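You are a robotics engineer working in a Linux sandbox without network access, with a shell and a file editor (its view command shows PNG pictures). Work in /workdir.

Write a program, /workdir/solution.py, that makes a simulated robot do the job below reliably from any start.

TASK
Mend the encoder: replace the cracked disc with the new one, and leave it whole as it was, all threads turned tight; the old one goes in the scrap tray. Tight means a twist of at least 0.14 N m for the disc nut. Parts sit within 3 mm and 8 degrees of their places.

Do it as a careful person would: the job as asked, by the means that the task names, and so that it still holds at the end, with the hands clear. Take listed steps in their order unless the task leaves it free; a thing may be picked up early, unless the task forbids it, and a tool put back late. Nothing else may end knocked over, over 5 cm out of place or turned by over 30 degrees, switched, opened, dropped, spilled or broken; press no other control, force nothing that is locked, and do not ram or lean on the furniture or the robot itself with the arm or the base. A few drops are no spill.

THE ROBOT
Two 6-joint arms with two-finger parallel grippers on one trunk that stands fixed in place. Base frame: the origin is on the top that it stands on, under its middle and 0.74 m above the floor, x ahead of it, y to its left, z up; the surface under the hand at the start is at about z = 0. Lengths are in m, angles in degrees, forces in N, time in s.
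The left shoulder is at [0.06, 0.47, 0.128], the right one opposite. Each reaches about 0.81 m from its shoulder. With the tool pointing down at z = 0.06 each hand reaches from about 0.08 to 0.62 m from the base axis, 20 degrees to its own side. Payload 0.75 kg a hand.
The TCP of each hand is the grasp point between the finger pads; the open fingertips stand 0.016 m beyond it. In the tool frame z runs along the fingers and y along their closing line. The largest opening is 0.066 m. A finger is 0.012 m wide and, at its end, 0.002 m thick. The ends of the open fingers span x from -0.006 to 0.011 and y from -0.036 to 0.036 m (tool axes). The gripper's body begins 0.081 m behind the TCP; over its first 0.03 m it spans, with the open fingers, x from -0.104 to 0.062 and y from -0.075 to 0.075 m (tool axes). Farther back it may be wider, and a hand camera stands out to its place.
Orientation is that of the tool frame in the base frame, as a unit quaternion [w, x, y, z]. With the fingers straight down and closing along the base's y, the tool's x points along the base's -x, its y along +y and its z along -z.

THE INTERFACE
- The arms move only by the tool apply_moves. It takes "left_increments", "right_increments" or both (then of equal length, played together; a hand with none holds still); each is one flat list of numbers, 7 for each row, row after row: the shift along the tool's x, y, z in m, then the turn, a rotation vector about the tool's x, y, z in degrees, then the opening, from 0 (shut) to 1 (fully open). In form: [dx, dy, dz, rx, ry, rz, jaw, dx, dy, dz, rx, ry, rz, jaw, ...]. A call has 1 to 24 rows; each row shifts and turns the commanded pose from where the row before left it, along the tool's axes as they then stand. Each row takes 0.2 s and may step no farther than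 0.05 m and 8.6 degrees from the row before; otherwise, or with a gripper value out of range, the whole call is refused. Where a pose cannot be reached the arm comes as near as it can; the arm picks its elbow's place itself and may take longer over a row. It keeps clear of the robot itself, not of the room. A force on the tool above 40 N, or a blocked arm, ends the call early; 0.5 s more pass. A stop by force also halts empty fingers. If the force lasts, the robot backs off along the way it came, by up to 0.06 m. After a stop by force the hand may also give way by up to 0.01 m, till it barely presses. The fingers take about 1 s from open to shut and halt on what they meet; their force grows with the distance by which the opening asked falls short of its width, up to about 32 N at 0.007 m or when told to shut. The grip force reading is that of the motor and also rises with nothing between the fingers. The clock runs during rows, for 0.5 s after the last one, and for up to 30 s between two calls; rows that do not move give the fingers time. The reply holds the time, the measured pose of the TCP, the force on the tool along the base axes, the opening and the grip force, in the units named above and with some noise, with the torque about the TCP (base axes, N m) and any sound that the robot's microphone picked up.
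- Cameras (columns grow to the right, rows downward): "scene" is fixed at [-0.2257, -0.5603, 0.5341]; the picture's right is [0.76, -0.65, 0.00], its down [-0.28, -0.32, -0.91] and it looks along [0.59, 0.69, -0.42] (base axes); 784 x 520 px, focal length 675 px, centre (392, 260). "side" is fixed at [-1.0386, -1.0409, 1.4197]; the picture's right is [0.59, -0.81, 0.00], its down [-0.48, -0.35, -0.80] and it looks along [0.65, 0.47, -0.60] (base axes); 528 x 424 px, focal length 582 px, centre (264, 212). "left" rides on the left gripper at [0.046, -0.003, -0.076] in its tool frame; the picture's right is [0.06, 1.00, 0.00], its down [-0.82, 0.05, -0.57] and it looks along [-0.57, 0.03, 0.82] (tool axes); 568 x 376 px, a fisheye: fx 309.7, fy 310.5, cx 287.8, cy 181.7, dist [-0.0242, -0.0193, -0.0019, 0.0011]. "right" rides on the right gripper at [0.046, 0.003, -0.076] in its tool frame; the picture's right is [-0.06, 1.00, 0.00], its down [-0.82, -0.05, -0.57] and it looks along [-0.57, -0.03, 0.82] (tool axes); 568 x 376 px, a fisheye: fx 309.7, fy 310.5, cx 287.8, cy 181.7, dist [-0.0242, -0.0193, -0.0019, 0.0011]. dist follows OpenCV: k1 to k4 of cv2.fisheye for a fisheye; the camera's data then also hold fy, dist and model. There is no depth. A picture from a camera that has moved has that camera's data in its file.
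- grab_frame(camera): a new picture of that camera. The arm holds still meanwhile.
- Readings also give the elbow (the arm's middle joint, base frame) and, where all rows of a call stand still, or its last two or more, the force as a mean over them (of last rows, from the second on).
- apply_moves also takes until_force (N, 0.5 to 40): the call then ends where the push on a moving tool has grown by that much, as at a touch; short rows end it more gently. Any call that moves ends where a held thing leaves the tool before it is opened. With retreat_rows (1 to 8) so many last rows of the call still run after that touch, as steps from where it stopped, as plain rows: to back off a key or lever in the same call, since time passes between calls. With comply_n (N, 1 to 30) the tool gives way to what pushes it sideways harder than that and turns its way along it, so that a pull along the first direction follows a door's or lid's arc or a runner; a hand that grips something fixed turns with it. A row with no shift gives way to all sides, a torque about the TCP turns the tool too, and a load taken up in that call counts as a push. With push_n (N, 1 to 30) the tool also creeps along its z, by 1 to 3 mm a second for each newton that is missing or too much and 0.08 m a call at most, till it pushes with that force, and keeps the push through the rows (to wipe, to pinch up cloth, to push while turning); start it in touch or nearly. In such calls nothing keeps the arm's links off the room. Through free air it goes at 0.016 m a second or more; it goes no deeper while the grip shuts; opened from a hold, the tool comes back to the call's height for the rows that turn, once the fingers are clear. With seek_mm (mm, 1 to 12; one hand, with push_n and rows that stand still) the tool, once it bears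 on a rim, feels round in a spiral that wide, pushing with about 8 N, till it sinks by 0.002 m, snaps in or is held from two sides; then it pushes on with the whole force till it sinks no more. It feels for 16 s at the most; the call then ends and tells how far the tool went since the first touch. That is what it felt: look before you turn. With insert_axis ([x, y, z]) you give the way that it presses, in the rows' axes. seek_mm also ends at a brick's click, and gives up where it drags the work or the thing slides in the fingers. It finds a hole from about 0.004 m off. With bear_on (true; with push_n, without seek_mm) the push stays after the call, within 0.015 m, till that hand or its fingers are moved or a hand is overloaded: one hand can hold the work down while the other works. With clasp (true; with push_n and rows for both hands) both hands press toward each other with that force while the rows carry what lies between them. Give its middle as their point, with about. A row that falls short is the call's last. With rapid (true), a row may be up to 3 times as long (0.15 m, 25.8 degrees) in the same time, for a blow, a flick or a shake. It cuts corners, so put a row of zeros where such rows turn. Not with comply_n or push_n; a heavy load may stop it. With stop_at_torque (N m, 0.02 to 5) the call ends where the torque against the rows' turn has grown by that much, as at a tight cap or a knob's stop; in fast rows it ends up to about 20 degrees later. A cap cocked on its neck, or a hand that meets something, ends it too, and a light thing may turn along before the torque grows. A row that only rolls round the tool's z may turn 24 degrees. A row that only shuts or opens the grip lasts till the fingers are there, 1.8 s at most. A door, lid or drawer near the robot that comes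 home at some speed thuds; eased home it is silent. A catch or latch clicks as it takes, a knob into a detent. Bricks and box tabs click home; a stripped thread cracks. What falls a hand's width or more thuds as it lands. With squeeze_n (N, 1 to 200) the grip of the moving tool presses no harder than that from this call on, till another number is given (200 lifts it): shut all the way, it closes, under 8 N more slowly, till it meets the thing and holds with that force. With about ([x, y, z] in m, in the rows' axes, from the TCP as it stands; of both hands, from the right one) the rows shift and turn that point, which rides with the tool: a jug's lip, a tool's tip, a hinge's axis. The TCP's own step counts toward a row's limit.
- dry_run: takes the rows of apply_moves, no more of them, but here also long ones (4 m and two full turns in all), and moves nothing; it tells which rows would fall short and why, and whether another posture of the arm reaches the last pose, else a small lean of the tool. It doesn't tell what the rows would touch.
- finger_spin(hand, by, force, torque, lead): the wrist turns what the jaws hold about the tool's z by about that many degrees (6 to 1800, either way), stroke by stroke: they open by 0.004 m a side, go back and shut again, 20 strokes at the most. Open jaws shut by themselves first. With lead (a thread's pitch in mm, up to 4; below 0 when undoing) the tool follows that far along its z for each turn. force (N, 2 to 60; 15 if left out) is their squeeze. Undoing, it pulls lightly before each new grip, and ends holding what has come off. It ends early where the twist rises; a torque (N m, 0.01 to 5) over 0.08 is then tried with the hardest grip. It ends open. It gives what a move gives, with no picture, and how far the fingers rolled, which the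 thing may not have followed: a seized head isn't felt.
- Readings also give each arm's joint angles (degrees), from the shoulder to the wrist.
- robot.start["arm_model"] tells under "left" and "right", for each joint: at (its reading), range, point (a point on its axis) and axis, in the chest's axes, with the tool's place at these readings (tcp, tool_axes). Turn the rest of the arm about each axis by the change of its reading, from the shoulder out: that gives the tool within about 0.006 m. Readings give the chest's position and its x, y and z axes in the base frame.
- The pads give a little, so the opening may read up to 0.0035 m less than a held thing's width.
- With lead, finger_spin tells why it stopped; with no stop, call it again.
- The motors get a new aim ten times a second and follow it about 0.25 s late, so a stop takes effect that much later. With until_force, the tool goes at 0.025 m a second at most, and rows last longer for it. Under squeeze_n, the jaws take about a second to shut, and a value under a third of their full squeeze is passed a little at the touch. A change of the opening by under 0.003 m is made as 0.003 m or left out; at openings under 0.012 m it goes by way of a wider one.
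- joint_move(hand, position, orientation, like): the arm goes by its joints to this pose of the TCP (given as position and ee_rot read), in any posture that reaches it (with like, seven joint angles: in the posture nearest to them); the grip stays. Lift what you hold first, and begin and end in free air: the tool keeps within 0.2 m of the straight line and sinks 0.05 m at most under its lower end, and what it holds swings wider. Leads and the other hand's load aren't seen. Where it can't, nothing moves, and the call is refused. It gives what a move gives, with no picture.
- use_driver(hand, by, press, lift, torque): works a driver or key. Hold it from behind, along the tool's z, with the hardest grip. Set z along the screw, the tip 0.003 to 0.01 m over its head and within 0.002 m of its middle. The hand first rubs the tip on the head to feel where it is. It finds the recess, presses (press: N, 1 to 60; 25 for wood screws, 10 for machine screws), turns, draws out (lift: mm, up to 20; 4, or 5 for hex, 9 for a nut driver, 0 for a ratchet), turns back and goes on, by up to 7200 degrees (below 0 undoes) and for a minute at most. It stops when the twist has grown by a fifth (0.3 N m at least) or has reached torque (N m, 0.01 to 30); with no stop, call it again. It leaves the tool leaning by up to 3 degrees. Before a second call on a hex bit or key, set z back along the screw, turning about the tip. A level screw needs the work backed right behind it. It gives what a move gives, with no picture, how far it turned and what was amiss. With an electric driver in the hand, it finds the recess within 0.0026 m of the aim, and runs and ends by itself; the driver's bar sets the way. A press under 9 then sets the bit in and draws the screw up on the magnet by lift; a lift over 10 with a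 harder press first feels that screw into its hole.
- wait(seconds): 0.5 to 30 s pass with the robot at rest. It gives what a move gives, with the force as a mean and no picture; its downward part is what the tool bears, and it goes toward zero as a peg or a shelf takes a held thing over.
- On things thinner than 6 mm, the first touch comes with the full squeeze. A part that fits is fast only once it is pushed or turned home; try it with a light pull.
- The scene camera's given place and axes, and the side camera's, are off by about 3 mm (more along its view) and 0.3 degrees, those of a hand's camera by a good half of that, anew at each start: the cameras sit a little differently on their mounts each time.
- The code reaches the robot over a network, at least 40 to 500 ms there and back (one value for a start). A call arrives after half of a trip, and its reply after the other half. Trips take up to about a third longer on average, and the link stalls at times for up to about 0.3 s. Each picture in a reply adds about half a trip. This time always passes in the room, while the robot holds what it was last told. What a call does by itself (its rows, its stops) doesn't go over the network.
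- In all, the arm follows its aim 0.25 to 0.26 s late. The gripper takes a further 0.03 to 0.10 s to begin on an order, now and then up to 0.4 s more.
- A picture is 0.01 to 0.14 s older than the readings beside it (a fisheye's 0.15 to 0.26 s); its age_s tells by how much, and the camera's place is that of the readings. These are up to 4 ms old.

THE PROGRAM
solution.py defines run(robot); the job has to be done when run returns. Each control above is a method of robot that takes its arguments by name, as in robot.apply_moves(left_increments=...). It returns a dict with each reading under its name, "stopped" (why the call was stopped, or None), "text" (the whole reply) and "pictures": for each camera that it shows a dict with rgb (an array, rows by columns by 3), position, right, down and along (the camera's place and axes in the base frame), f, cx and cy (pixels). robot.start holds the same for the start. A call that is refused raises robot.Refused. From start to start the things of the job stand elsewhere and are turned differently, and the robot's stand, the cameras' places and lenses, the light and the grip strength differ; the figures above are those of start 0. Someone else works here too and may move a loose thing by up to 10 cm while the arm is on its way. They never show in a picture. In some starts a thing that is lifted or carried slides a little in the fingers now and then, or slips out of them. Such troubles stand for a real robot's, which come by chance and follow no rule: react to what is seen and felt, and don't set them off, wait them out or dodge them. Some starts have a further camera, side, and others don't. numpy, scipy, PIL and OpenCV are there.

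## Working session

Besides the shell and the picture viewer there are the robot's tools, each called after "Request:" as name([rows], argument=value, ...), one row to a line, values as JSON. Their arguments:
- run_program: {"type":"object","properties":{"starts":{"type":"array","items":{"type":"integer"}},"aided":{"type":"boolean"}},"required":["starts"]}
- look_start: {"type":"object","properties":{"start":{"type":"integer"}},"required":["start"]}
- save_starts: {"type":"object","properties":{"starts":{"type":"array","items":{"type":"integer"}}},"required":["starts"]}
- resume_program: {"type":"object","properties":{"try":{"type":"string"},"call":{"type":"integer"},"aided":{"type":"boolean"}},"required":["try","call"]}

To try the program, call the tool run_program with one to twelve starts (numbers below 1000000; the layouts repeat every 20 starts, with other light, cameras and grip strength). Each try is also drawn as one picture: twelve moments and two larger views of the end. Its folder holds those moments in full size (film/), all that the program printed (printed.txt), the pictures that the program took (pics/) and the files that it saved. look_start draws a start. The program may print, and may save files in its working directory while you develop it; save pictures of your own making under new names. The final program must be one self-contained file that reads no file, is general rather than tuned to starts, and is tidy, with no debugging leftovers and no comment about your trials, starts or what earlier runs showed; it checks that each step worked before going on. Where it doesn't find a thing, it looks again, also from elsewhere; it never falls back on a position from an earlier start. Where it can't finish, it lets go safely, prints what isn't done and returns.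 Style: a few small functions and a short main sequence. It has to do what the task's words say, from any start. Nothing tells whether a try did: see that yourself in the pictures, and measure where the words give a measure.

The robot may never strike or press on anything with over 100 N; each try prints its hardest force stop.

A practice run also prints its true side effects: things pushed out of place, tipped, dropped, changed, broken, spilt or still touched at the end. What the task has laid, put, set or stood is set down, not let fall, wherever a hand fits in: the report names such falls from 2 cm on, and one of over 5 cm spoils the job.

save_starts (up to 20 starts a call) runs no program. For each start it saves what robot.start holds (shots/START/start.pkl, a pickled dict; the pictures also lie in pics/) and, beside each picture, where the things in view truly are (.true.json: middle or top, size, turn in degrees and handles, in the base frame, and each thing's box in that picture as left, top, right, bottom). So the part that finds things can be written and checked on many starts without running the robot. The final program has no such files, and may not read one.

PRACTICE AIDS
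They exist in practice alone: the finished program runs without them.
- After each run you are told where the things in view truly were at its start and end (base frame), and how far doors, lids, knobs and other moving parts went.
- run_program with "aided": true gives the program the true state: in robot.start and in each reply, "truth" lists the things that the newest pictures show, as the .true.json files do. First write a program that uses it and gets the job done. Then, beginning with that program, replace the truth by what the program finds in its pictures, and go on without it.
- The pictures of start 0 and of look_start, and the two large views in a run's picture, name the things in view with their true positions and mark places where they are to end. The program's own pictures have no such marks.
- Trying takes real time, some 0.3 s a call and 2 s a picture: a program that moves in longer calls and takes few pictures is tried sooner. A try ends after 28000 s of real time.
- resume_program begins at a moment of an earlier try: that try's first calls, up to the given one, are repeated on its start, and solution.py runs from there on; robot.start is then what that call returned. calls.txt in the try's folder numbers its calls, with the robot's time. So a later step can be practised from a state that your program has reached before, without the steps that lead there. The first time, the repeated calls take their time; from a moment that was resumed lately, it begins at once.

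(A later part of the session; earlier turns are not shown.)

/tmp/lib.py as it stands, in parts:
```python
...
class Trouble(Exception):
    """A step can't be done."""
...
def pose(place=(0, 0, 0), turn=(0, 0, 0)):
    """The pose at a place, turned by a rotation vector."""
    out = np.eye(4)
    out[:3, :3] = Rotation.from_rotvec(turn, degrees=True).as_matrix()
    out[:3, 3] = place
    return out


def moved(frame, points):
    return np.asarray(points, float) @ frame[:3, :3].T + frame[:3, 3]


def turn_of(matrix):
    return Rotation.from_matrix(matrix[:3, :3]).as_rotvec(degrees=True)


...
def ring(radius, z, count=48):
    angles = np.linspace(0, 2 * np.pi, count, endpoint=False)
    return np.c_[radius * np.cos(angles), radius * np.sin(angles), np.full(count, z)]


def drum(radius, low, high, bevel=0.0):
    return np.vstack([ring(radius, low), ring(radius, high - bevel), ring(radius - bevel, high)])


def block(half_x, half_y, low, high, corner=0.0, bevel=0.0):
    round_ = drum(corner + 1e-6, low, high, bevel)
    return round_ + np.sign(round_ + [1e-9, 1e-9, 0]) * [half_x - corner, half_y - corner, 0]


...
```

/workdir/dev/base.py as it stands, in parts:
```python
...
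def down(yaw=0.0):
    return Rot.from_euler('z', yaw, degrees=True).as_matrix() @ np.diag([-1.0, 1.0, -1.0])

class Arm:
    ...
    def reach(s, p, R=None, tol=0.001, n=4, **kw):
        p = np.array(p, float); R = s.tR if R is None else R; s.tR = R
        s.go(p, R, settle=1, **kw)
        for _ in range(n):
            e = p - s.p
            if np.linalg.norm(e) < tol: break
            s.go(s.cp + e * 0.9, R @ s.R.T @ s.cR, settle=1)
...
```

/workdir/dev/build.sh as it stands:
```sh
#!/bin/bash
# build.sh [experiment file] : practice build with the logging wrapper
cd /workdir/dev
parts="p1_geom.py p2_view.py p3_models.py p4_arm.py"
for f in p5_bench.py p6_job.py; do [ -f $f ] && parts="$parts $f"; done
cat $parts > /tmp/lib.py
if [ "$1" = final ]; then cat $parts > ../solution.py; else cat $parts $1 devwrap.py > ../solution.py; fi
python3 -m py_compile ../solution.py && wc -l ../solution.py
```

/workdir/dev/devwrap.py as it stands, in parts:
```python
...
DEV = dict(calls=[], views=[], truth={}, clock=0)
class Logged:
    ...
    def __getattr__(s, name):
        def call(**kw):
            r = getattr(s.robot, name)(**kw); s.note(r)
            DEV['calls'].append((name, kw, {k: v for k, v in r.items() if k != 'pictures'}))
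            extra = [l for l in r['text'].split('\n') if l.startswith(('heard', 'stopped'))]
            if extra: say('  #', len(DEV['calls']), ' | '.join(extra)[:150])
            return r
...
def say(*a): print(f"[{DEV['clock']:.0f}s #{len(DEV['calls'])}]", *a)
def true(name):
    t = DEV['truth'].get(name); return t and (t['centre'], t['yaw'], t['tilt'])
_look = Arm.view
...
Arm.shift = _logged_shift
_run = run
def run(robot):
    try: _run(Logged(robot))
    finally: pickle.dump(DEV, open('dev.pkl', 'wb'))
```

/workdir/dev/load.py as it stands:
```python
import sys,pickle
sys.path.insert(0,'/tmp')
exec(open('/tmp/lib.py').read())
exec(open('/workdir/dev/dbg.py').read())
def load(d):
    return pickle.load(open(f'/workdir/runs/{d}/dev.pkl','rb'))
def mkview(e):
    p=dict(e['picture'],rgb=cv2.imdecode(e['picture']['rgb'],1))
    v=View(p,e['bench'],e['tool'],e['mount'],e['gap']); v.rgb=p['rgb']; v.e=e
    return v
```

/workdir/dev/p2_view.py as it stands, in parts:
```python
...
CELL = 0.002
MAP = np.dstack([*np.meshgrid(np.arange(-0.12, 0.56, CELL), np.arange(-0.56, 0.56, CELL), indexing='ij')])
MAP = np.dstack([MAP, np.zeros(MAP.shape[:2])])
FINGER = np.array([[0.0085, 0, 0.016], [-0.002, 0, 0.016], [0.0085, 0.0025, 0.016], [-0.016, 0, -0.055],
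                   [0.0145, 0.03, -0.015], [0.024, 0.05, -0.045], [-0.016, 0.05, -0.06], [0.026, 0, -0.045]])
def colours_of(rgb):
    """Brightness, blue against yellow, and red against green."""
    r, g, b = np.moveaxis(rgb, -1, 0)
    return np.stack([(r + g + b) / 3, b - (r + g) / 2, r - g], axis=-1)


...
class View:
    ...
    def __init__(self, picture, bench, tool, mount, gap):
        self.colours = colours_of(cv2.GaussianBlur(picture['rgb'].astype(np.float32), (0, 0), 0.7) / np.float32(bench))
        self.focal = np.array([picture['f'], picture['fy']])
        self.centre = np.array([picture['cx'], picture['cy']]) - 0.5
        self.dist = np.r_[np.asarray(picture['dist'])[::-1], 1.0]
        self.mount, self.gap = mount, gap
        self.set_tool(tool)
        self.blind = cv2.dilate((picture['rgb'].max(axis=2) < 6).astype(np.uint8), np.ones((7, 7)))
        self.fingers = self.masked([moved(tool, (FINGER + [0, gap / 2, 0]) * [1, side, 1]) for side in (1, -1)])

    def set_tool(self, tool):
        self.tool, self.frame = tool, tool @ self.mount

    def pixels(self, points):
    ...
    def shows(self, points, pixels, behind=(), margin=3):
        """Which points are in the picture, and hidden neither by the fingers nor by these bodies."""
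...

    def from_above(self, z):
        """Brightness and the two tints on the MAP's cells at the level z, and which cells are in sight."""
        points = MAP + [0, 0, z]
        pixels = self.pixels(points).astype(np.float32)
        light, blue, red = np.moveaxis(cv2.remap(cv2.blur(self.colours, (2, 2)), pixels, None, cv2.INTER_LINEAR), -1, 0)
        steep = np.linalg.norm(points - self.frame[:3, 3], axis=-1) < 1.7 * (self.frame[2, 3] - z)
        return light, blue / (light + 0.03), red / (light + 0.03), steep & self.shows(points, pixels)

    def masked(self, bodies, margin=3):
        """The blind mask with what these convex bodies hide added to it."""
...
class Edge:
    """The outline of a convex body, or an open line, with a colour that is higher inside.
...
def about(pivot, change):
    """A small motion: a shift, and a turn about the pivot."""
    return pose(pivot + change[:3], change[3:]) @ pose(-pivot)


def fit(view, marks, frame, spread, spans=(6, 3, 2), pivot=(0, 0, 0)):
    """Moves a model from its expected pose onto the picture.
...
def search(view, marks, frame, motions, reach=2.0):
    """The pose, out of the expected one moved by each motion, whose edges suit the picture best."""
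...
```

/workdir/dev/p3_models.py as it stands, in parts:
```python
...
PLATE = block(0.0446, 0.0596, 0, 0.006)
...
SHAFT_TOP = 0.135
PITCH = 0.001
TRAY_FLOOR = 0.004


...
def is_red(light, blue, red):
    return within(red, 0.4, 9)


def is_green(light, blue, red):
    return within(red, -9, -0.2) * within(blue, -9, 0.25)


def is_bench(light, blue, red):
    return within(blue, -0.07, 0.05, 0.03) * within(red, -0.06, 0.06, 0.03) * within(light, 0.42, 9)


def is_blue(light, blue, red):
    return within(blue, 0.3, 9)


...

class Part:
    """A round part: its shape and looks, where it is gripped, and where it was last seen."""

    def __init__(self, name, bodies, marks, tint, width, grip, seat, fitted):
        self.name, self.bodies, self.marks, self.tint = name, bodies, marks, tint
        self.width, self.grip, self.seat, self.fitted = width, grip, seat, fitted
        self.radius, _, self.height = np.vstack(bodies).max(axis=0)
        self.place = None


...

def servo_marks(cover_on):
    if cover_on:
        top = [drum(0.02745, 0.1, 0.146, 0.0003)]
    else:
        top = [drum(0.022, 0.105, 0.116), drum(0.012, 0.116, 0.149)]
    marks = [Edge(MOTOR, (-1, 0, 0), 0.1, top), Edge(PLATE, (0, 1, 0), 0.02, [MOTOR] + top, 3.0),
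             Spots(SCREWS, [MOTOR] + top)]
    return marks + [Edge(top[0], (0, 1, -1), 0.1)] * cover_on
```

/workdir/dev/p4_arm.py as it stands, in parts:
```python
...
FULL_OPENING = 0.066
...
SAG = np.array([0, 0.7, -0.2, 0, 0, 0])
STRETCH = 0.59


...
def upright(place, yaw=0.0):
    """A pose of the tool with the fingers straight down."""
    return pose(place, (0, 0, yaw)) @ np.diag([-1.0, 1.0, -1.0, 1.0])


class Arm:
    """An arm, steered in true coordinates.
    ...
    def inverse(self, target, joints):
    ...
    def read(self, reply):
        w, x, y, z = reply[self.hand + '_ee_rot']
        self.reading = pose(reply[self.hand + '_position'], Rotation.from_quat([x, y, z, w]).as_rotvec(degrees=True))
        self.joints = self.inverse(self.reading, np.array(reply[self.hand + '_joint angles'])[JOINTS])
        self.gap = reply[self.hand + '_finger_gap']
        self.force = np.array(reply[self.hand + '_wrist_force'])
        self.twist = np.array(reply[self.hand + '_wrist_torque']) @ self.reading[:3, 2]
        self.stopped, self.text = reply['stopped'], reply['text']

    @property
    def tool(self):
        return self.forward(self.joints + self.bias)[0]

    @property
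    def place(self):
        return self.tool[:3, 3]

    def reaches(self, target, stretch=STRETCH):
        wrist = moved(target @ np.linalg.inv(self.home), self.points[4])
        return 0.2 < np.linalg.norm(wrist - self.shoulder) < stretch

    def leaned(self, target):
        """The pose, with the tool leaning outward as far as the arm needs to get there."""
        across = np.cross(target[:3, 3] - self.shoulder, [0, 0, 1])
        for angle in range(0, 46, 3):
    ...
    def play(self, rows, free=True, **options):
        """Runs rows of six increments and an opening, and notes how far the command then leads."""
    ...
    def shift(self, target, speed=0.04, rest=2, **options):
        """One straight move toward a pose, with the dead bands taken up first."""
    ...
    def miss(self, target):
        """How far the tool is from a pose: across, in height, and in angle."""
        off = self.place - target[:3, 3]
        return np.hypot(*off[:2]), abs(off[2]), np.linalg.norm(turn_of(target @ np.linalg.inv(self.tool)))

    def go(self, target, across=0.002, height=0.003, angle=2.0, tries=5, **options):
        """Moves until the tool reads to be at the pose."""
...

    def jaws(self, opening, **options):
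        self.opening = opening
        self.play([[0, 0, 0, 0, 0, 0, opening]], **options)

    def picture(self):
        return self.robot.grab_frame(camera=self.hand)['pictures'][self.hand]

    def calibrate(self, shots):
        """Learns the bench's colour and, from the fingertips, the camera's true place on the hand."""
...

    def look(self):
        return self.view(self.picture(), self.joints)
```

View /tmp/a.png

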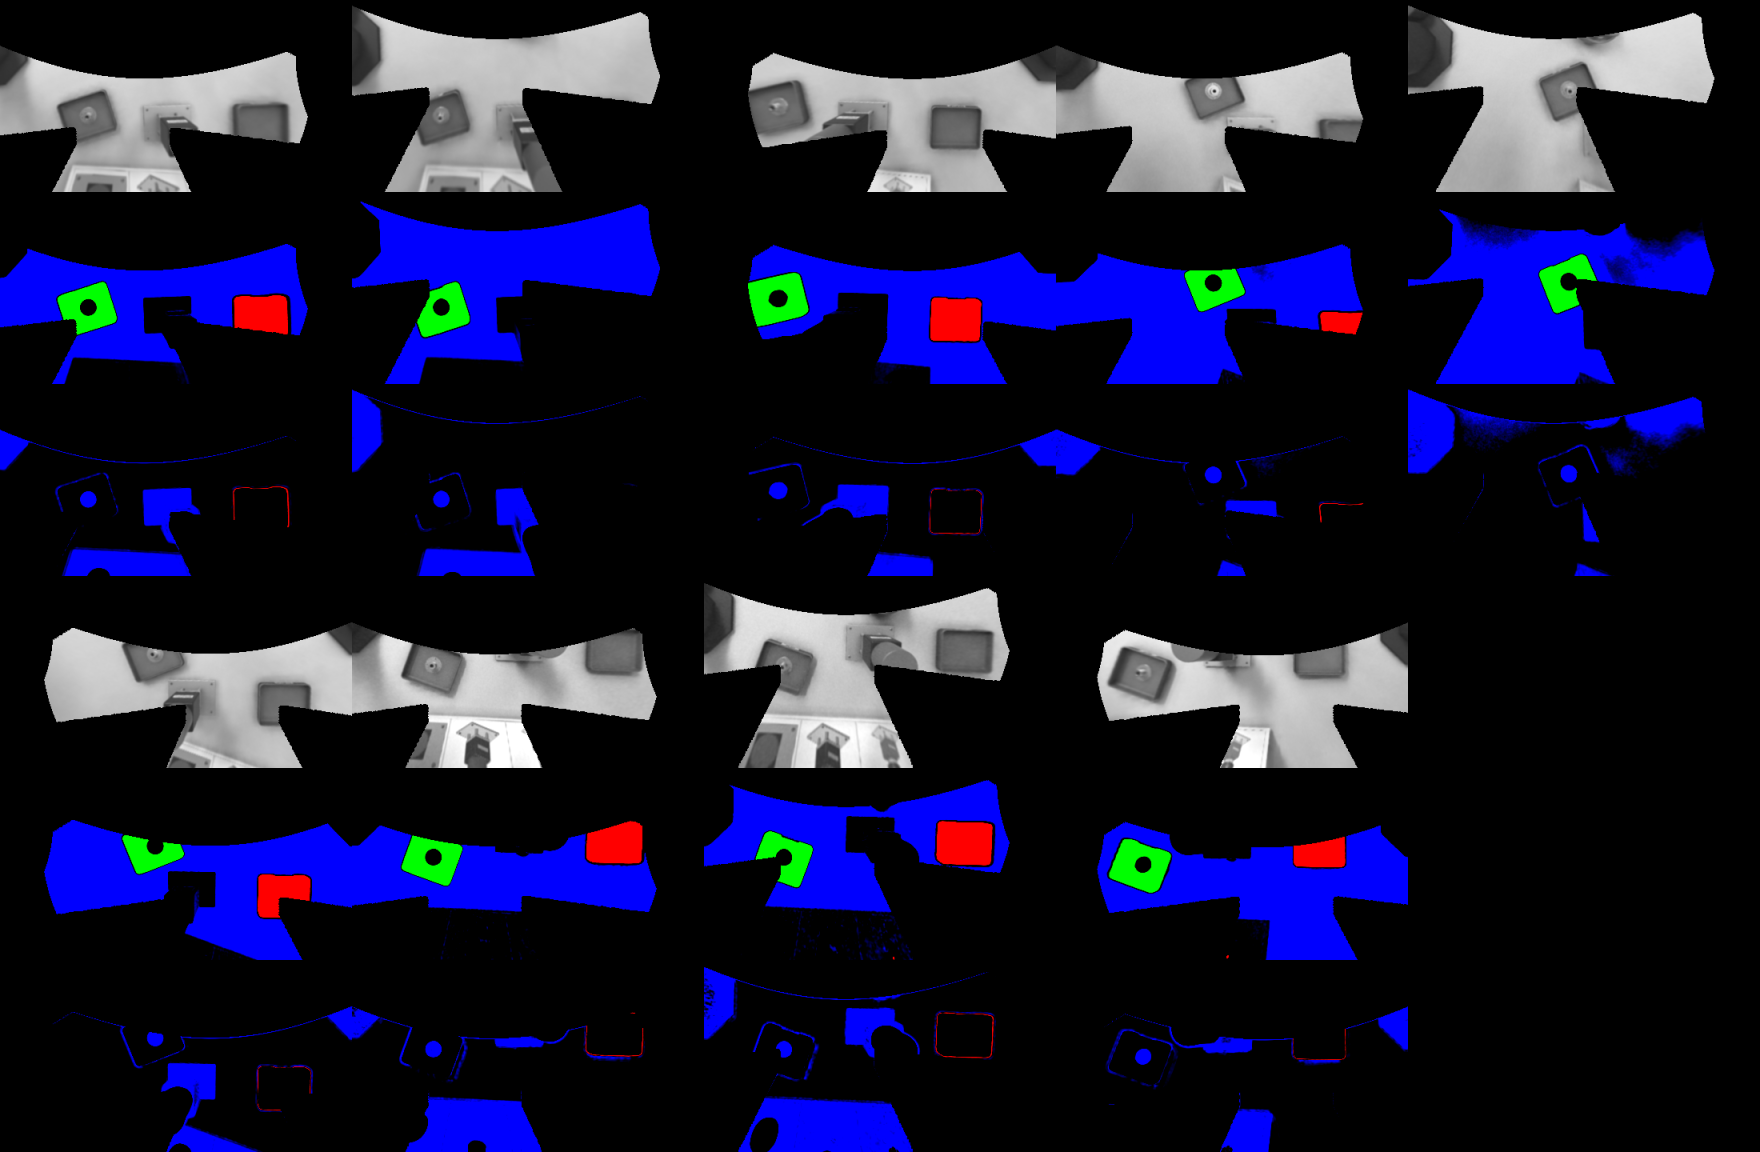

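```bash
cd /workdir; python3 - <<'E'
import re
p='dev/p2_view.py'; s=open(p).read()
s=s.replace("""        self.colours = colours_of(cv2.GaussianBlur(picture['rgb'].astype(np.float32), (0, 0), 0.7) / np.float32(bench))
""","""        rgb = cv2.GaussianBlur(picture['rgb'].astype(np.float32), (0, 0), 0.7)
        relative = rgb / np.float32(bench)
        clipped = np.clip((rgb - 240) / 10, 0, 1)
        self.colours = colours_of(relative + clipped * (relative.max(axis=2, keepdims=True) - relative))
""")
s=s.replace("""        self.fingers = self.masked([moved(tool, (FINGER + [0, gap / 2, 0]) * [1, side, 1]) for side in (1, -1)])
""","""        self.fingers = self.masked([moved(tool, (FINGER + [0, gap / 2, 0]) * [1, side, 1]) for side in (1, -1)])

    def hide(self, bodies):
        self.blind = self.masked(bodies, 5)
""")
open(p,'w').write(s)
p='dev/p3_models.py'; s=open(p).read()
a=s.index('class Part:'); b=s.index('def servo_marks')
s=s[:a]+'''class Thing:
    """A loose thing: its size and tint, and where it was last seen."""

    def __init__(self, name, radius, height, tint):
        self.name, self.radius, self.height, self.tint = name, radius, height, tint
        self.place = None


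class Part(Thing):
    """A round part of the encoder.

    width is the fingers' gap on it, grip the TCP's height over its underside, and seat the height
    of its underside when it is fitted.
    """

    def __init__(self, name, bodies, marks, tint, width, grip, squeeze, seat, fitted=True):
        super().__init__(name, *np.vstack(bodies).max(axis=0)[1:], tint)
        self.bodies, self.marks, self.width, self.grip, self.squeeze = bodies, marks, width, grip, squeeze
        self.seat, self.fitted = seat, fitted


def make_cover():
    body = drum(0.02745, 0, 0.046, 0.0003)
    return Part('cover', [body], [Edge(body, (0, 1, -1), 0.1)], is_blue, 0.054, 0.036, 20, 0.1)


def make_nut():
    body = drum(0.01085, 0, 0.014)
    marks = [Edge(body, (0, -1, 0), 0.04), Edge(ring(0.0033, 0.014), (-1, 0, 0), 0.05)]
    return Part('nut', [body], marks, is_brass, 0.0207, 0.0195, 200, 0.127)


def make_disc(name, tint, fitted):
    plate, hub = drum(0.021, 0, 0.0012), drum(0.009, 0.0012, 0.014)
    marks = [Edge(plate, None, 0.06, [hub]), Edge(ring(0.0045, 0.014), None, 0.06),
             Edge(ring(0.009, 0.0137), None, 0.04), Edge(ring(0.0145, 0.0012), (1, 0, 0), 0.04, [hub], 4.0)]
    return Part(name, [plate, hub], marks, tint, 0.0172, 0.021, 25, 0.113, fitted)


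'''+s[b:]
s=s.replace("TRAY_FLOOR = 0.004\n","")
open(p,'w').write(s)

p='dev/p4_arm.py'; s=open(p).read()
s=s.replace("""STRETCH = 0.59
""","""STRETCH = 0.592
ROLL_LIMIT = 165
SAFE_HEIGHT = 0.2
""")
s=s.replace("""    def reaches(self, target, stretch=STRETCH):
        wrist = moved(target @ np.linalg.inv(self.home), self.points[4])
        return 0.2 < np.linalg.norm(wrist - self.shoulder) < stretch
""","""    @property
    def yaw(self):
        return np.degrees(np.arctan2(-self.tool[0, 1], self.tool[1, 1]))

    def reaches(self, target):
        wrist = moved(target @ np.linalg.inv(self.home), self.points[4])
        return np.linalg.norm(wrist - self.shoulder) < STRETCH
""")
s=s.replace("""    def jaws(self, opening, **options):""","""    def travel(self, target, **limits):
        \"\"\"Goes to a pose, over the top of the servo unless it is near.\"\"\"
        if self.miss(target)[0] > 0.03 or self.miss(target)[2] > 25:
            for frame in (self.tool, target):
                if frame[2, 3] < SAFE_HEIGHT:
                    self.shift(self.leaned(pose((0, 0, SAFE_HEIGHT - frame[2, 3])) @ frame), rest=0)
        self.go(self.leaned(target), **limits)

    def rest(self):
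        self.travel(upright((0.25, 0.33 * self.side, 0.28)), **ROUGHLY)

    def rise(self, height, **options):
        self.shift(self.leaned(pose((0, 0, height)) @ self.tool), **options)

    def roll(self, to, advance=0.0, pace=24, **options):
        \"\"\"Rolls the last joint to this angle, and advances by so much for each turn.\"\"\"
        angle = to - self.joints[5]
        count = int(np.ceil(abs(angle) / pace))
        self.play([[0, 0, advance * angle / 360 / count, 0, 0, angle / count, self.opening]] * count, **options)

    def jaws(self, opening, **options):""")
s=s.replace("SAFE_HEIGHT = 0.2\n","SAFE_HEIGHT = 0.2\nROUGHLY = dict(across=0.01, height=0.012, angle=3)\n")
s=s.replace("""    def look(self):
        return self.view(self.picture(), self.joints)
""","""    def look(self):
        return self.view(self.picture(), self.joints)

    def anchor(self, view, joints, seen, true):
        \"\"\"Sets the bias so that what the view has seen at one pose lies at its true one.\"\"\"
        view.set_tool(true @ np.linalg.inv(seen) @ view.tool)
        self.bias = self.inverse(view.tool, joints + self.bias) - joints

    def load(self):
        \"\"\"The bodies of the held part, as they lie now.\"\"\"
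        return [moved(self.tool @ self.in_hand, body) for body in self.held.bodies] if self.held else []
""")
open(p,'w').write(s)
E
cat > dev/p5_bench.py <<'E'


# ---------------------------------------------------------------- finding things

SERVO_SPREAD = [0.004] * 3 + [2] * 3
SERVO_PIVOT = (0, 0, 0.13)
GRIPPER_BODY = np.array([(x, y, 0) for x in np.linspace(-0.104, 0.062, 12) for y in np.linspace(-0.075, 0.075, 11)])
YAWS = range(-90, 91, 15)


def apart(a, b):
    return np.linalg.norm((np.asarray(a) - b)[..., :2], axis=-1)


def shifts(reach, step, heights=(0,)):
    steps = np.arange(-reach, reach + step / 2, step)
    return np.array([pose((x, y, z)) for x in steps for y in steps for z in heights])


def on_map(layer, points):
    return map_coordinates(layer, np.moveaxis((points - MAP[0, 0])[..., :2] / CELL, -1, 0), order=1, mode='nearest')


def depth_in(mask):
    """How far each cell lies inside a mask."""
    return cv2.distanceTransform(mask.astype(np.uint8), cv2.DIST_L2, 5) * CELL


def blue_patches(view):
    """The size and the middle of each patch that may be the fitted cover."""
    *tints, seen = view.from_above(0.135)
    count, labels = cv2.connectedComponents((seen & (is_blue(*tints) > 0.5)).astype(np.uint8))
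    patches = [MAP[labels == k] for k in range(1, count)]
    return [(len(cells), cells.mean(axis=0)) for cells in patches if len(cells) * CELL ** 2 > 0.001]


def fit_servo(view, frame, cover_on):
    """The servo's pose near an expected one, or None if the picture doesn't bear it out."""
    frame, agree = fit(view, servo_marks(cover_on), frame, SERVO_SPREAD, (8, 5, 3, 2), SERVO_PIVOT)
    say('   servo', view.number, np.array(agree), moved(frame, SERVO_PIVOT) * 1000, turn_of(frame))
    return frame if agree[0] > 0.6 and max(agree[1:3]) > 0.6 else None


def find_servo(view, guess):
    """The pose of a covered servo that stands about here and is turned in any way, or None."""
    marks = servo_marks(True)
    frame, _ = search(view, marks[3:], pose(guess), shifts(0.04, 0.004), 4)
    frame, _ = fit(view, marks[3:], frame, [0.01] * 3 + [0] * 3, (10, 6, 3))
    pivot, angles = moved(frame, SERVO_PIVOT), range(-8, 9, 2)
    tilts = np.array([about(pivot, np.r_[0, 0, 0, a, b, 0]) for a in angles for b in angles])
    found = [search(view, marks[:2], frame @ pose(turn=(0, 0, yaw)), tilts, 3) for yaw in range(-90, 90, 5)]
    return fit_servo(view, max(found, key=lambda pair: pair[1])[0], True)


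def sight(view, thing):
    """The places on the bench where a view shows something of this thing's size and tint."""
    *tints, seen = view.from_above(thing.height / 2)
    beyond = np.hypot(*np.mgrid[-45:46, -45:46]) * CELL - thing.radius
    inner, outer = np.float32(beyond < 0), np.float32((beyond > 0.004) & (beyond < 0.014))

    def total(layer, kernel):
        return cv2.filter2D(np.float32(layer * seen), -1, kernel, borderType=cv2.BORDER_CONSTANT)

    inside, around = (total(thing.tint(*tints), kernel) / (total(1, kernel) + 1) for kernel in (inner, outer))
    score = (inside - around) * (total(1, inner) > 0.6 * inner.sum())
    peaks = (score > 0.45) & (score == cv2.dilate(score, np.ones((21, 21))))
    say('   sight', view.number, thing.name, MAP[peaks][:, :2].ravel() * 1000, score[peaks], f'{score.max():.2f}')
    return MAP[peaks]


def measure(view, part, frame, spread, reach=0.008):
    """A part's pose near an expected one, or None if the picture doesn't bear it out."""
    frame, _ = search(view, part.marks, frame, shifts(reach, 0.001, (-0.003, 0, 0.003)))
    frame, agree = fit(view, part.marks, frame, spread, (4, 3, 2), (0, 0, part.height / 2))
    say('   measure', view.number, part.name, np.array(agree), frame[:3, 3] * 1000, turn_of(frame))
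    note(view, part.name, frame)
    return frame if agree[0] > 0.55 else None


class Bench:
    """The two arms, and what their cameras have shown of the bench."""

    def __init__(self, robot):
        self.arms = [Arm(robot, 'right'), Arm(robot, 'left')]
        self.cover, self.nut = make_cover(), make_nut()
        self.old, self.new = make_disc('cracked disc', is_copper, True), make_disc('new disc', is_steel, False)
        self.parts = [self.cover, self.nut, self.old, self.new]
        self.scrap = Thing('scrap tray', 0.064, 0.02, is_red)
        self.servo = self.worker = self.clearance = None
        self.bare, self.low = np.zeros(MAP.shape[:2], bool), np.zeros(MAP.shape[:2], bool)

    def use(self, arm):
        """Makes room for an arm."""
        for other in self.arms:
            if other is not arm:
                other.rest()
        return arm

    def peer(self, arm, place):
        """A picture from high over a place, and the joint angles that go with it."""
        self.use(arm).travel(upright((*place[:2], 0.27)), **ROUGHLY)
        return arm.picture(), arm.joints

    def survey(self):
        """Finds the servo with each hand, and learns where the bench is clear."""
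        views = []
        for arm in self.arms:
            shots = [self.peer(arm, (x, 0.13 * arm.side)) for x in (0.29, 0.19, 0.09)]
            arm.calibrate(shots)
            further = [(x, y * arm.side) for y in (0.03, 0.23) for x in (0.14, 0.24)]
            while not self.first_fix(arm, shots):
                if not further:
                    raise Trouble('the servo was not found')
                shots.append(self.peer(arm, further.pop(0)))
            views += [arm.view(*shot) for shot in shots]
        for view in views:
            *tints, seen = view.from_above(0)
            self.bare |= seen & (is_bench(*tints) > 0.5)
            self.low |= seen & (is_bench(*tints) + is_red(*tints) + is_green(*tints) > 0.5)
        self.map_clearance()
        self.worker = self.nearest(self.servo[:3, 3])
        for thing in (self.new, self.scrap):
            self.hunt(thing, views)

    def first_fix(self, arm, shots):
        views = [(arm.view(*shot), shot[1]) for shot in shots]
        patches = [(size, guess, *view) for view in views for size, guess in blue_patches(view[0])]
        for _, guess, view, joints in sorted(patches, key=lambda patch: -patch[0]):
            seen = find_servo(view, guess)
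            if seen is None:
                continue
            if self.servo is None:
                level = about(view.tool[:3, 3], np.r_[0, 0, 0, np.degrees(np.cross(seen[:3, 2], [0, 0, 1]))]) @ seen
                self.servo = pose(level[:3, 3] * [1, 1, 0], turn_of(level) * [0, 0, 1])
            if seen[:3, 0] @ self.servo[:3, 0] < 0:
                seen = seen @ pose(turn=(0, 0, 180))
            arm.anchor(view, joints, seen, self.servo)
            say('first fix', arm.hand, self.servo[:3, 3] * 1000, turn_of(self.servo), 'bias', arm.bias)
            return True
        return False

    def map_clearance(self):
        """Maps how far each cell is from what the gripper's body could meet."""
        low = self.low | (apart(MAP, self.servo[:3, 3]) < 0.1) | (apart(MAP, 0) < 0.1)
        low = depth_in(depth_in(~low) < 0.025) > 0.025
        self.clearance = np.min([apart(MAP, self.servo[:3, 3]) - 0.04, apart(MAP, 0) - 0.05,
                                 depth_in(low) - depth_in(~low) + 0.03], axis=0)

    def nearest(self, place):
        return min(self.arms, key=lambda arm: apart(arm.shoulder, place))

    def room(self, places):
        """For the hand low at these places: the best yaw, and how well it clears what stands there."""
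        bodies = np.array([moved(upright((0, 0, 0), yaw), GRIPPER_BODY) for yaw in YAWS])
        room = on_map(self.clearance, np.asarray(places)[..., None, None, :] + bodies).min(axis=-1)
        room = np.minimum(room, 0.03) - 1e-4 * np.abs(YAWS)
        return np.array(YAWS)[room.argmax(axis=-1)], room.max(axis=-1)

    def free_place(self, arms):
        """A bare place near the servo which these arms reach."""
        places = MAP[::4, ::4][depth_in(self.bare)[::4, ::4] > 0.04]
        places = np.array([p for p in places if all(arm.reaches(upright(p + [0, 0, 0.035])) for arm in arms)])
        if not len(places):
            raise Trouble('no place on the bench is free')
        merit = self.room(places)[1] - 0.05 * apart(places, self.servo[:3, 3])
        for part in self.parts:
            if not part.fitted and part.place is not None:
                merit -= 0.5 * np.maximum(0.08 + part.radius - apart(places, part.place), 0)
        return places[merit.argmax()]

    def hunt(self, thing, views=()):
        """Looks for a thing until two pictures show it at one place, which they won't for a print on the leaflet."""
        near = self.servo[:3, 3] if thing.place is None else thing.place
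        stands = [(x, y, 0) for x in (0.04, 0.12, 0.2, 0.28, 0.34) for y in (-0.3, -0.18, -0.06, 0.06, 0.18, 0.3)]
        stands = sorted((p for p in stands if apart(p, 0) > 0.12), key=lambda p: apart(p, near))
        views, found = list(views), []
        while views or stands:
            if views:
                view = views.pop(0)
            else:
                arm = self.nearest(stands[0])
                view = arm.view(*self.peer(arm, stands.pop(0)))
            places = sight(view, thing)
            for place in places:
                if any(apart(place, earlier) < 0.008 + thing.radius / 2 for earlier in found):
                    thing.place = place
                    say('found', thing.name, place * 1000, true(thing.name))
                    return
            found += list(places)
        raise Trouble(f'the {thing.name} was not found')

    def fix(self, arm):
        """Looks at the servo and corrects the arm's bias by it. Gives the view."""
        for _ in range(3):
            view = arm.look()
            clear = view.blind
            view.hide(arm.load())
            seen = fit_servo(view, self.servo, self.cover.fitted)
            if seen is None:
                marks = servo_marks(self.cover.fitted)[:2]
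                seen = fit_servo(view, search(view, marks, self.servo, shifts(0.02, 0.002), 3)[0], self.cover.fitted)
            if seen is not None:
                arm.anchor(view, arm.joints, seen, self.servo)
                note(view, 'servo+cover' if self.cover.fitted else 'servo', self.servo)
                view.blind = clear
                return view
            arm.rise(0.015)
        raise Trouble('the servo could not be made out')

    def axis(self, height):
        """The point of the servo's axis at this height."""
        return moved(self.servo, (0, 0, height))
E
cat > dev/p6_job.py <<'E'


# ---------------------------------------------------------------- handling parts

PAD = 0.0015
FINELY = dict(across=0.0012, height=0.0018, angle=1.2)


class Missed(Trouble):
    """A part isn't where, or as, it was expected."""


def grip_pose(part, place, yaw, above=0.0):
    return upright(np.add(place, [0, 0, part.grip + above]), yaw) @ pose((-PAD, 0, 0))


def clear_of(part):
    """How far over its grip pose the hand has to be for the fingertips to be clear of a part."""
    return part.height + 0.024 - part.grip


def open_for(arm, part):
    opening = min(part.width + 0.016, FULL_OPENING)
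    if abs(arm.gap - opening) > 0.003 or arm.opening == 0:
        arm.jaws(opening)


def grip(arm, part, place, yaw):
    """Lowers the open fingers round a part and shuts them."""
    arm.go(grip_pose(part, place, yaw), speed=0.015, **FINELY)
    in_hand = np.linalg.inv(arm.tool) @ pose(place, (0, 0, arm.yaw))
    arm.jaws(0, squeeze_n=part.squeeze)
    say('grip', part.name, f'gap {arm.gap * 1000:.1f}', in_hand[:3, 3] * 1000)
    if abs(arm.gap - part.width) > 0.002:
        open_for(arm, part)
        arm.rise(0.03)
        raise Missed(f'the fingers missed the {part.name}')
    in_hand[1, 3] = 0
    arm.held, arm.in_hand = part, in_hand


def release(arm):
    part, arm.held = arm.held, None
    open_for(arm, part)
    arm.rise(clear_of(part) + 0.015, speed=0.015)


def held_at(arm, place, yaw):
    """The tool's pose that has the held part upright at this place."""
    return pose(place, (0, 0, yaw)) @ np.linalg.inv(arm.in_hand)


def underside(arm):
    return (arm.tool @ arm.in_hand)[:3, 3]


def pick_up(bench, arm, part):
    """Picks a part up from the bench, looking at it twice on the way down."""
    yaw = bench.room(part.place)[0]
    open_for(bench.use(arm), part)
    arm.travel(grip_pose(part, part.place, yaw, clear_of(part) + 0.06), **ROUGHLY)
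    view = arm.look()
    places = [place for place in sight(view, part) if apart(place, part.place) < 0.04] or [part.place]
    frame = measure(view, part, pose(places[0]), [0.003, 0.003, 0.004, 1, 1, 0])
    if frame is not None:
        arm.go(grip_pose(part, frame[:3, 3], yaw, clear_of(part) + 0.003))
        frame = measure(arm.look(), part, frame, [0.002, 0.002, 0.003, 1, 1, 0], 0.004)
    if frame is None:
        raise Missed(f'the {part.name} is not where it was')
    part.place = frame[:3, 3]
    grip(arm, part, part.place, yaw)
    arm.rise(0.03, speed=0.015)


def set_down(bench, arm, place):
    """Stands the held part on what lies under this place."""
    part, yaw = arm.held, bench.room(place)[0]
    arm.travel(held_at(arm, place + [0, 0, 0.016], yaw), across=0.004, height=0.005)
    arm.shift(held_at(arm, place - [0, 0, 0.012], yaw), speed=0.005, until_force=5, free=False)
    say('set down', part.name, underside(arm) * 1000, arm.force, arm.stopped)
    part.place = underside(arm)
    arm.shift(arm.tool)
    release(arm)


def grip_fitted(bench, part):
    arm, place = bench.use(bench.worker), bench.axis(part.seat)
    open_for(arm, part)
    over = grip_pose(part, place, 0, max(clear_of(part), SHAFT_TOP + 0.026 - part.seat - part.grip))
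    arm.travel(pose((0, 0, 0.015)) @ over, **ROUGHLY)
    bench.fix(arm)
    arm.go(over)
    bench.fix(arm)
    grip(arm, part, place, 0)


def pull_off(bench, part):
    arm = bench.worker
    grip_fitted(bench, part)
    arm.rise(SHAFT_TOP + 0.02 - part.seat, speed=0.008)
    part.fitted = False


def unscrew(bench):
    arm, nut = bench.worker, bench.nut
    grip_fitted(bench, nut)
    home, height = arm.joints[5], nut.seat
    for _ in range(12):
        start = arm.joints[5]
        arm.roll(-ROLL_LIMIT, PITCH)
        height += (start - arm.joints[5]) / 360 * PITCH
        level, z = arm.tool, arm.place[2]
        arm.rise(0.008, speed=0.004, free=False)
        say('stroke', f'height {height * 1000:.1f} rose {(arm.place[2] - z) * 1000:.1f}', underside(arm) * 1000, arm.force, arm.gap)
        if arm.place[2] > z + 0.005:
            arm.rise(0.02, speed=0.008)
            nut.fitted = False
            return arm.roll(home)
        arm.shift(level)
        arm.held = None
        arm.jaws(nut.width + 0.01)
        arm.roll(ROLL_LIMIT)
        grip(arm, nut, bench.axis(height), arm.yaw)
    raise Trouble('the nut does not come off')


def run(robot):
    bench = Bench(robot)
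    keep(bench)
    bench.survey()
    arm = bench.worker
    pull_off(bench, bench.cover)
    set_down(bench, arm, bench.free_place([arm]))
    unscrew(bench)
    set_down(bench, arm, bench.free_place([arm]))
    pull_off(bench, bench.old)
    set_down(bench, arm, bench.free_place(bench.arms))
    pick_up(bench, arm, bench.new)
E
python3 - <<'E'
p='/workdir/dev/devwrap.py'; s=open(p).read()
s=s.replace("_run = run\n","""DEV['notes'] = []
def note(view, name, frame): DEV['notes'].append((view.number, name, frame, view.tool))
DEV['states'] = {}
def keep(bench): DEV_BENCH.append(bench)
DEV_BENCH = []
def snapshot():
    if not DEV_BENCH: return
    b = DEV_BENCH[0]
    DEV['states'][len(DEV['calls'])] = dict(
        servo=b.servo, worker=b.worker and b.worker.hand,
        things={t.name: (t.place, getattr(t, 'fitted', None)) for t in b.parts + [b.scrap]},
        arms={a.hand: dict(bias=a.bias, lead=a.lead, opening=a.opening, held=a.held and a.held.name, in_hand=a.in_hand, bench=a.bench, mount=a.mount) for a in b.arms})
    DEV['maps'] = dict(bare=b.bare, low=b.low, clearance=b.clearance)
_run = run
""")
s=s.replace("            r = getattr(s.robot, name)(**kw); s.note(r)\n","            snapshot(); r = getattr(s.robot, name)(**kw); s.note(r)\n")
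s=s.replace("    finally: pickle.dump(DEV, open('dev.pkl', 'wb'))","    finally: snapshot(); pickle.dump(DEV, open('dev.pkl', 'wb'))")
s=s.replace("def true(name):\n    t = DEV['truth'].get(name);","def true(name):\n    t = DEV['truth'].get({'nut': 'disc nut', 'cover': 'encoder cover'}.get(name, name));")
open(p,'w').write(s)
E
dev/build.sh; cat > /tmp/t1.py <<'E'
exec(open('/workdir/dev/load.py').read())
import time
say=print
for d in ('012_start1','012_start6','012_start16'):
    D=load(d); print(d, D['truth']['new disc']['centre'])
    for k,e in enumerate(D['views']):
        v=mkview(e); v.number=k; t=time.time()
        for th in (make_disc('new',is_steel,0),Thing('scrap',.064,.02,is_red),make_nut(),make_disc('old',is_copper,0),make_cover()): sight(v,th)
E
python3 /tmp/t1.py
```

```text
977 ../solution.py
012_start1 [0.247, -0.22, 0.011]
   sight 0 new [ 158. -514.  246. -222.  296.  -64.  504.   10.] [0.62 0.99 0.49 0.47] 0.99
   sight 0 scrap [276. 210.] [0.66] 0.66
   sight 0 nut [] [] 0.00
   sight 0 old [] [] 0.09
   sight 0 cover [ 278.    2.  436. -198.  498.  -34.] [0.49 0.9  0.74] 0.90
   sight 1 new [ 156. -518.  240.   18.  242.  -64.  248. -220.  292.  -62.  336.  -14.] [0.46 0.49 0.49 0.95 0.48 0.56] 0.95
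   sight 1 scrap [266. 210.] [0.72] 0.72
   sight 1 nut [] [] 0.00
   sight 1 old [] [] 0.09
   sight 1 cover [ 458. -196.  510.  -36.] [0.7  0.62] 0.70
   sight 2 new [ 242.  -62.  248. -218.  292.  -58.] [0.49 0.96 0.51] 0.96
   sight 2 scrap [] [] 0.00
   sight 2 nut [] [] 0.00
   sight 2 old [] [] 0.00
   sight 2 cover [ 330.    8.  416.   42.  442. -188.] [0.62 0.53 0.68] 0.68
   sight 3 new [ 158.  480.  226. -254.  290.    2.  376. -292.  378.  554.  390. -132.  418.  114.] [0.66 1.   0.48 0.56 0.57 0.47 0.46] 1.00
   sight 3 scrap [282. 194.] [0.81] 0.81
   sight 3 nut [] [] 0.00
   sight 3 old [] [] 0.05
   sight 3 cover [ 272.  -80.  404. -256.] [0.5  0.54] 0.54
   sight 4 new [ 146.  478.  226. -256.  230.  -86.  232.    0.  298.  554.  414.  110.] [0.46 1.   0.46 0.49 0.57 0.46] 1.00
   sight 4 scrap [276. 188.] [0.76] 0.76
   sight 4 nut [] [] 0.00
   sight 4 old [] [] 0.07
   sight 4 cover [288. -94. 502.  26. 502.  28. 502.  30. 502.  32. 504.  30. 504.  32. 504.  34. 504.  36.] [0.74 0.46 0.46 0.46 0.46 0.46 0.46 0.46 0.46] 0.74
   sight 5 new [ 198.  554.  216. -252.  278.   -2.  404.  108.] [0.49 0.77 0.81 0.47] 0.81
   sight 5 scrap [266. 186.] [0.75] 0.75
   sight 5 nut [] [] 0.00
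   sight 5 old [] [] 0.06
   sight 5 cover [] [] 0.00
012_start6 [0.165, -0.063, 0.011]
   sight 0 new [ 174. -474.  324.   -4.  328.   48.  430.  -28.] [0.59 0.48 0.46 0.45] 0.59
   sight 0 scrap [306. 256.] [0.85] 0.85
   sight 0 nut [] [] 0.00
   sight 0 old [] [] 0.08
   sight 0 cover [300.  80. 316. 156.] [0.6  0.46] 0.60
   sight 1 new [186. -48. 270.   4. 272.  90.] [0.97 0.7  0.67] 0.97
   sight 1 scrap [292. 270.] [0.61] 0.61
   sight 1 nut [] [] 0.00
   sight 1 old [] [] 0.08
   sight 1 cover [512.  60.] [0.58] 0.58
   sight 2 new [  48.   60.   54.   22.  184.  -38.  186. -556.  334.   20.  434.   -2.] [0.61 0.56 0.99 0.47 0.77 0.47] 0.99
   sight 2 scrap [] [] 0.00
   sight 2 nut [] [] 0.00
   sight 2 old [] [] 0.00
   sight 2 cover [] [] 0.00
   sight 3 new [150. 512. 290.  76. 380. -30.] [0.59 0.49 0.69] 0.69
   sight 3 scrap [278. 270.] [0.75] 0.75
   sight 3 nut [] [] 0.00
   sight 3 old [] [] 0.05
   sight 3 cover [278.  14. 542. 138.] [0.49 0.79] 0.79
   sight 4 new [138. 528. 154. -54. 236.  -2. 238.  78. 288.  78. 398.  26. 488. 182. 492. 278. 516. -34. 534. 294.] [0.49 0.97 0.48 0.49 0.53 0.46 0.47 0.52 0.5  0.47] 0.97
   sight 4 scrap [276. 266.] [0.74] 0.74
   sight 4 nut [] [] 0.00
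   sight 4 old [] [] 0.05
   sight 4 cover [458.   8. 554. 140.] [0.68 0.75] 0.75
   sight 5 new [154. -50. 236.  80. 286.  80. 466. -48. 466. 126. 482.  62. 496. 184.] [0.9  0.48 0.51 0.54 0.47 0.53 0.46] 0.90
   sight 5 scrap [278. 260.] [0.84] 0.84
   sight 5 nut [] [] 0.00
   sight 5 old [] [] 0.06
   sight 5 cover [326.  16. 442.  18.] [0.54 0.49] 0.54
012_start16 [0.188, -0.235, 0.011]
   sight 0 new [ 320. -312.  390. -378.  390.  116.] [0.49 0.46 0.46] 0.49
   sight 0 scrap [] [] 0.01
   sight 0 nut [] [] 0.00
   sight 0 old [] [] 0.13
   sight 0 cover [ 356. -274.  406. -124.] [0.86 0.87] 0.87
   sight 1 new [ 128. -520.  158.  -60.  160.    8.  182. -238.] [0.49 0.66 0.5  0.96] 0.96
   sight 1 scrap [148. 212.] [0.57] 0.57
   sight 1 nut [] [] 0.00
   sight 1 old [] [] 0.10
   sight 1 cover [ 146.   52.  368. -266.  436. -128.] [0.59 0.67 0.73] 0.73
   sight 2 new [ 100.  -66.  100.   16.  150.  -68.  184. -242.  436. -344.] [0.49 0.62 0.49 0.95 0.46] 0.95
   sight 2 scrap [142. 194. 146. 222.] [0.57 0.56] 0.57
   sight 2 nut [] [] 0.00
   sight 2 old [] [] 0.08
   sight 2 cover [ 148.    2.  172.   54.  368. -276.  398. -290.  454. -132.] [0.63 0.57 0.69 0.68 0.75] 0.75
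   sight 3 new [ 160.  516.  170.  462.  206. -212.  336. -300.  350.   84.  400. -282.] [0.57 0.49 0.68 0.59 0.49 0.47] 0.68
   sight 3 scrap [] [] 0.00
   sight 3 nut [] [] 0.00
   sight 3 old [] [] 0.00
   sight 3 cover [ 362. -272.] [0.59] 0.59
   sight 4 new [ 162.  522.  170.   26.  178.  -44.  200. -224.  356.   80.] [0.46 0.64 0.47 0.9  0.5 ] 0.90
   sight 4 scrap [162. 218.] [0.79] 0.79
   sight 4 nut [] [] 0.00
   sight 4 old [] [] 0.05
   sight 4 cover [ 144. -108.  148.  -64.  430.  -22.] [0.73 0.51 0.65] 0.73
   sight 5 new [  52.  -36.   56.    0.  112.   22.  116.  -62.  206. -242.  366.   72.  446.  -20.] [0.6  0.58 0.51 0.56 0.98 0.5  0.54] 0.98
   sight 5 scrap [154. 210.] [0.76] 0.76
   sight 5 nut [] [] 0.00
   sight 5 old [] [] 0.06
   sight 5 cover [ 160.  -64.  184. -132.] [0.66 0.6 ] 0.66
```

```bash
cd /workdir; python3 - <<'E'
p='dev/p5_bench.py'; s=open(p).read()
a=s.index('def sight('); b=s.index('def measure(')
s=s[:a]+'''def sight(view, thing, behind):
    """The places where a view shows something of this thing's size and tint lying on the bench or in a tray."""
    *tints, seen = view.from_above(thing.height / 2, behind)
    beyond = np.hypot(*np.mgrid[-45:46, -45:46]) * CELL - thing.radius
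    inner, outer = np.float32(beyond < 0), np.float32((beyond > 0.006) & (beyond < 0.016 + thing.height / 4))

    def total(layer, kernel):
        return cv2.filter2D(np.float32(layer * seen), -1, kernel, borderType=cv2.BORDER_CONSTANT)

    tint = thing.tint(*tints)
    score = (total(tint, inner) / (total(1, inner) + 1)
             - total(np.maximum(tint, 1 - is_ground(*tints)), outer) / (total(1, outer) + 1))
    score *= (total(1, inner) > 0.6 * inner.sum()) & (total(1, outer) > 0.3 * outer.sum())
    peaks = (score > 0.45) & (score == cv2.dilate(score, np.ones((21, 21))))
    say('   sight', view.number, thing.name, MAP[peaks][:, :2].ravel() * 1000, score[peaks], f'{score.max():.2f}')
    return MAP[peaks][np.argsort(-score[peaks])]


'''+s[b:]
s=s.replace("(is_bench(*tints) + is_red(*tints) + is_green(*tints) > 0.5)","(is_ground(*tints) > 0.5)")
s=s.replace("places = sight(view, thing)","places = sight(view, thing, self.servo_bodies())")
s=s.replace("""    def axis(self, height):""","""    def servo_bodies(self):
        top = drum(0.028, 0.1, 0.146 if self.cover.fitted else 0.125)
        return [moved(self.servo, body) for body in (PLATE, block(0.03, 0.03, 0, 0.1), top)]

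    def axis(self, height):""")
open(p,'w').write(s)
p='dev/p6_job.py'; s=open(p).read()
s=s.replace("sight(view, part)","sight(view, part, bench.servo_bodies())")
open(p,'w').write(s)
p='dev/p2_view.py'; s=open(p).read()
s=s.replace("def from_above(self, z):","def from_above(self, z, behind=()):").replace("steep & self.shows(points, pixels)","steep & self.shows(points, pixels, behind, 6)")
open(p,'w').write(s)
p='dev/p3_models.py'; s=open(p).read()
s=s.replace("def is_blue(","""def is_ground(*tints):
    return np.minimum(is_bench(*tints) + is_red(*tints) + is_green(*tints), 1)


def is_blue(""")
open(p,'w').write(s)
E
dev/build.sh
```

```text
987 ../solution.py
```

Request:
run_program(starts=[0], aided=true)

```text
start 0: the program ran to its end; ended at 228 s after 134 calls; force stops 0; side effects: en disc is still touched; picture: runs/014_start0/film.png
truly, at the start (base frame, m): new disc middle [0.305, -0.232, 0.011], turned -68.0 degrees; encoder cover middle [0.275, -0.07, 0.123], turned -90.0 degrees; scrap top [0.285, 0.16, 0.004], turned -90.0 degrees; spares tray middle [0.305, -0.232, 0.01], turned -68.0 degrees; scrap tray middle [0.285, 0.16, 0.01], turned -90.0 degrees; leaflet middle [0.575, -0.102, 0.133], turned -97.0 degrees
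truly, at the end (base frame, m): new disc middle [0.303, -0.234, 0.039], turned -68.0 degrees; disc nut middle [0.203, 0.08, 0.007], turned 103.0 degrees; encoder cover middle [0.202, -0.22, 0.023], turned -90.0 degrees; cracked disc middle [0.396, 0.0, 0.007], turned -57.0 degrees; scrap top [0.285, 0.16, 0.004], turned -90.0 degrees; spares tray middle [0.305, -0.232, 0.01], turned -68.0 degrees; leaflet middle [0.575, -0.102, 0.133], turned -97.0 degrees; scrap tray middle [0.285, 0.16, 0.01], turned -90.0 degrees
ot
[57s #35]    servo 14 [1. 1. 1.] [281.27 -63.42 129.96] [-0.13 -0.17  0.63]
[59s #37]    servo 15 [1.   0.99 1.  ] [281.29 -62.47 130.47] [-0.01  0.01  0.65]
[66s #42] grip nut gap 20.7 [ 1.35 -0.13 19.32]
[70s #44] stroke height 127.6 rose 3.2 [279.8  -63.39 131.27] [ -3.6  -5.3 -20.7] 0.0207
[80s #50] grip nut gap 20.7 [ 2.43  0.74 18.07]
[85s #52] stroke height 128.5 rose 2.9 [280.22 -63.06 132.76] [ -0.2  -0.2 -17.6] 0.0207
[96s #59] grip nut gap 20.7 [ 1.16 -0.05 19.29]
[101s #61] stroke height 129.5 rose 2.7 [280.04 -63.42 132.17] [ -0.9  -1.6 -19.2] 0.0207
[110s #67] grip nut gap 20.7 [ 0.44 -0.05 19.52]
[115s #69] stroke height 130.4 rose 1.0 [279.91 -63.34 130.27] [ -1.3   1.6 -19.3] 0.0203
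[122s #73] grip nut gap 20.3 [ 1.26 -1.12 19.37]
[127s #75] stroke height 131.3 rose 2.0 [280.16 -63.41 133.65] [ -0.9   0.5 -18.3] 0.0203
[139s #83] grip nut gap 20.3 [ 1.6   0.83 19.96]
[144s #85] stroke height 132.2 rose 3.0 [279.53 -63.72 135.35] [  0.3   2.6 -18.2] 0.0203
[154s #91] grip nut gap 20.3 [ 1.24 -0.11 18.85]
[158s #93] stroke height 133.1 rose 7.4 [281.47 -62.36 140.11] [-1.3 -0.6 -4.9] 0.0203
[175s #101]   # 101 stopped in row 8 (right hand): the force on the tool changed by as much as was asked; the commanded pose now lies on the row's line, as far along as t
[175s #101] set down nut [207.77  87.75  -2.11] [-2.  -7.  -0.1] stopped in row 8 (right hand): the force on the tool changed by as much as was asked; the commanded pose now lies on the row's line, as far along as the tool got
[187s #109]    servo 16 [1. 1. 1.] [280.8  -63.25 130.06] [ 0.07 -0.04  0.76]
[189s #111]    servo 17 [1. 1. 1.] [281.03 -62.54 129.84] [-0.02 -0.08  0.87]
[195s #115] grip cracked disc gap 17.2 [ 2.04 -0.84 20.12]
[206s #120]   # 120 stopped in row 4 (right hand): the force on the tool changed by as much as was asked; the commanded pose now lies on the row's line, as far along as t
[206s #120] set down cracked disc [401.77   1.96  13.1 ] [-5.6 -7.7 -1.9] stopped in row 4 (right hand): the force on the tool changed by as much as was asked; the commanded pose now lies on the row's line, as far along as the tool got
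[217s #127]    sight 18 new disc [ 314. -224.  480. -270.  486. -212.] [0.97 0.51 0.46] 0.97
[217s #127]    measure 18 new disc [1.   1.   0.85 0.73] [ 313.27 -224.21    4.53] [ 0.09 -0.31  0.  ]
[222s #131]    measure 19 new disc [1.   1.   0.78 0.72] [ 314.16 -223.88    4.05] [-0.01 -0.76  0.  ]
[226s #133] grip new disc gap 16.4 [ 2.67 -0.05 22.02]
```

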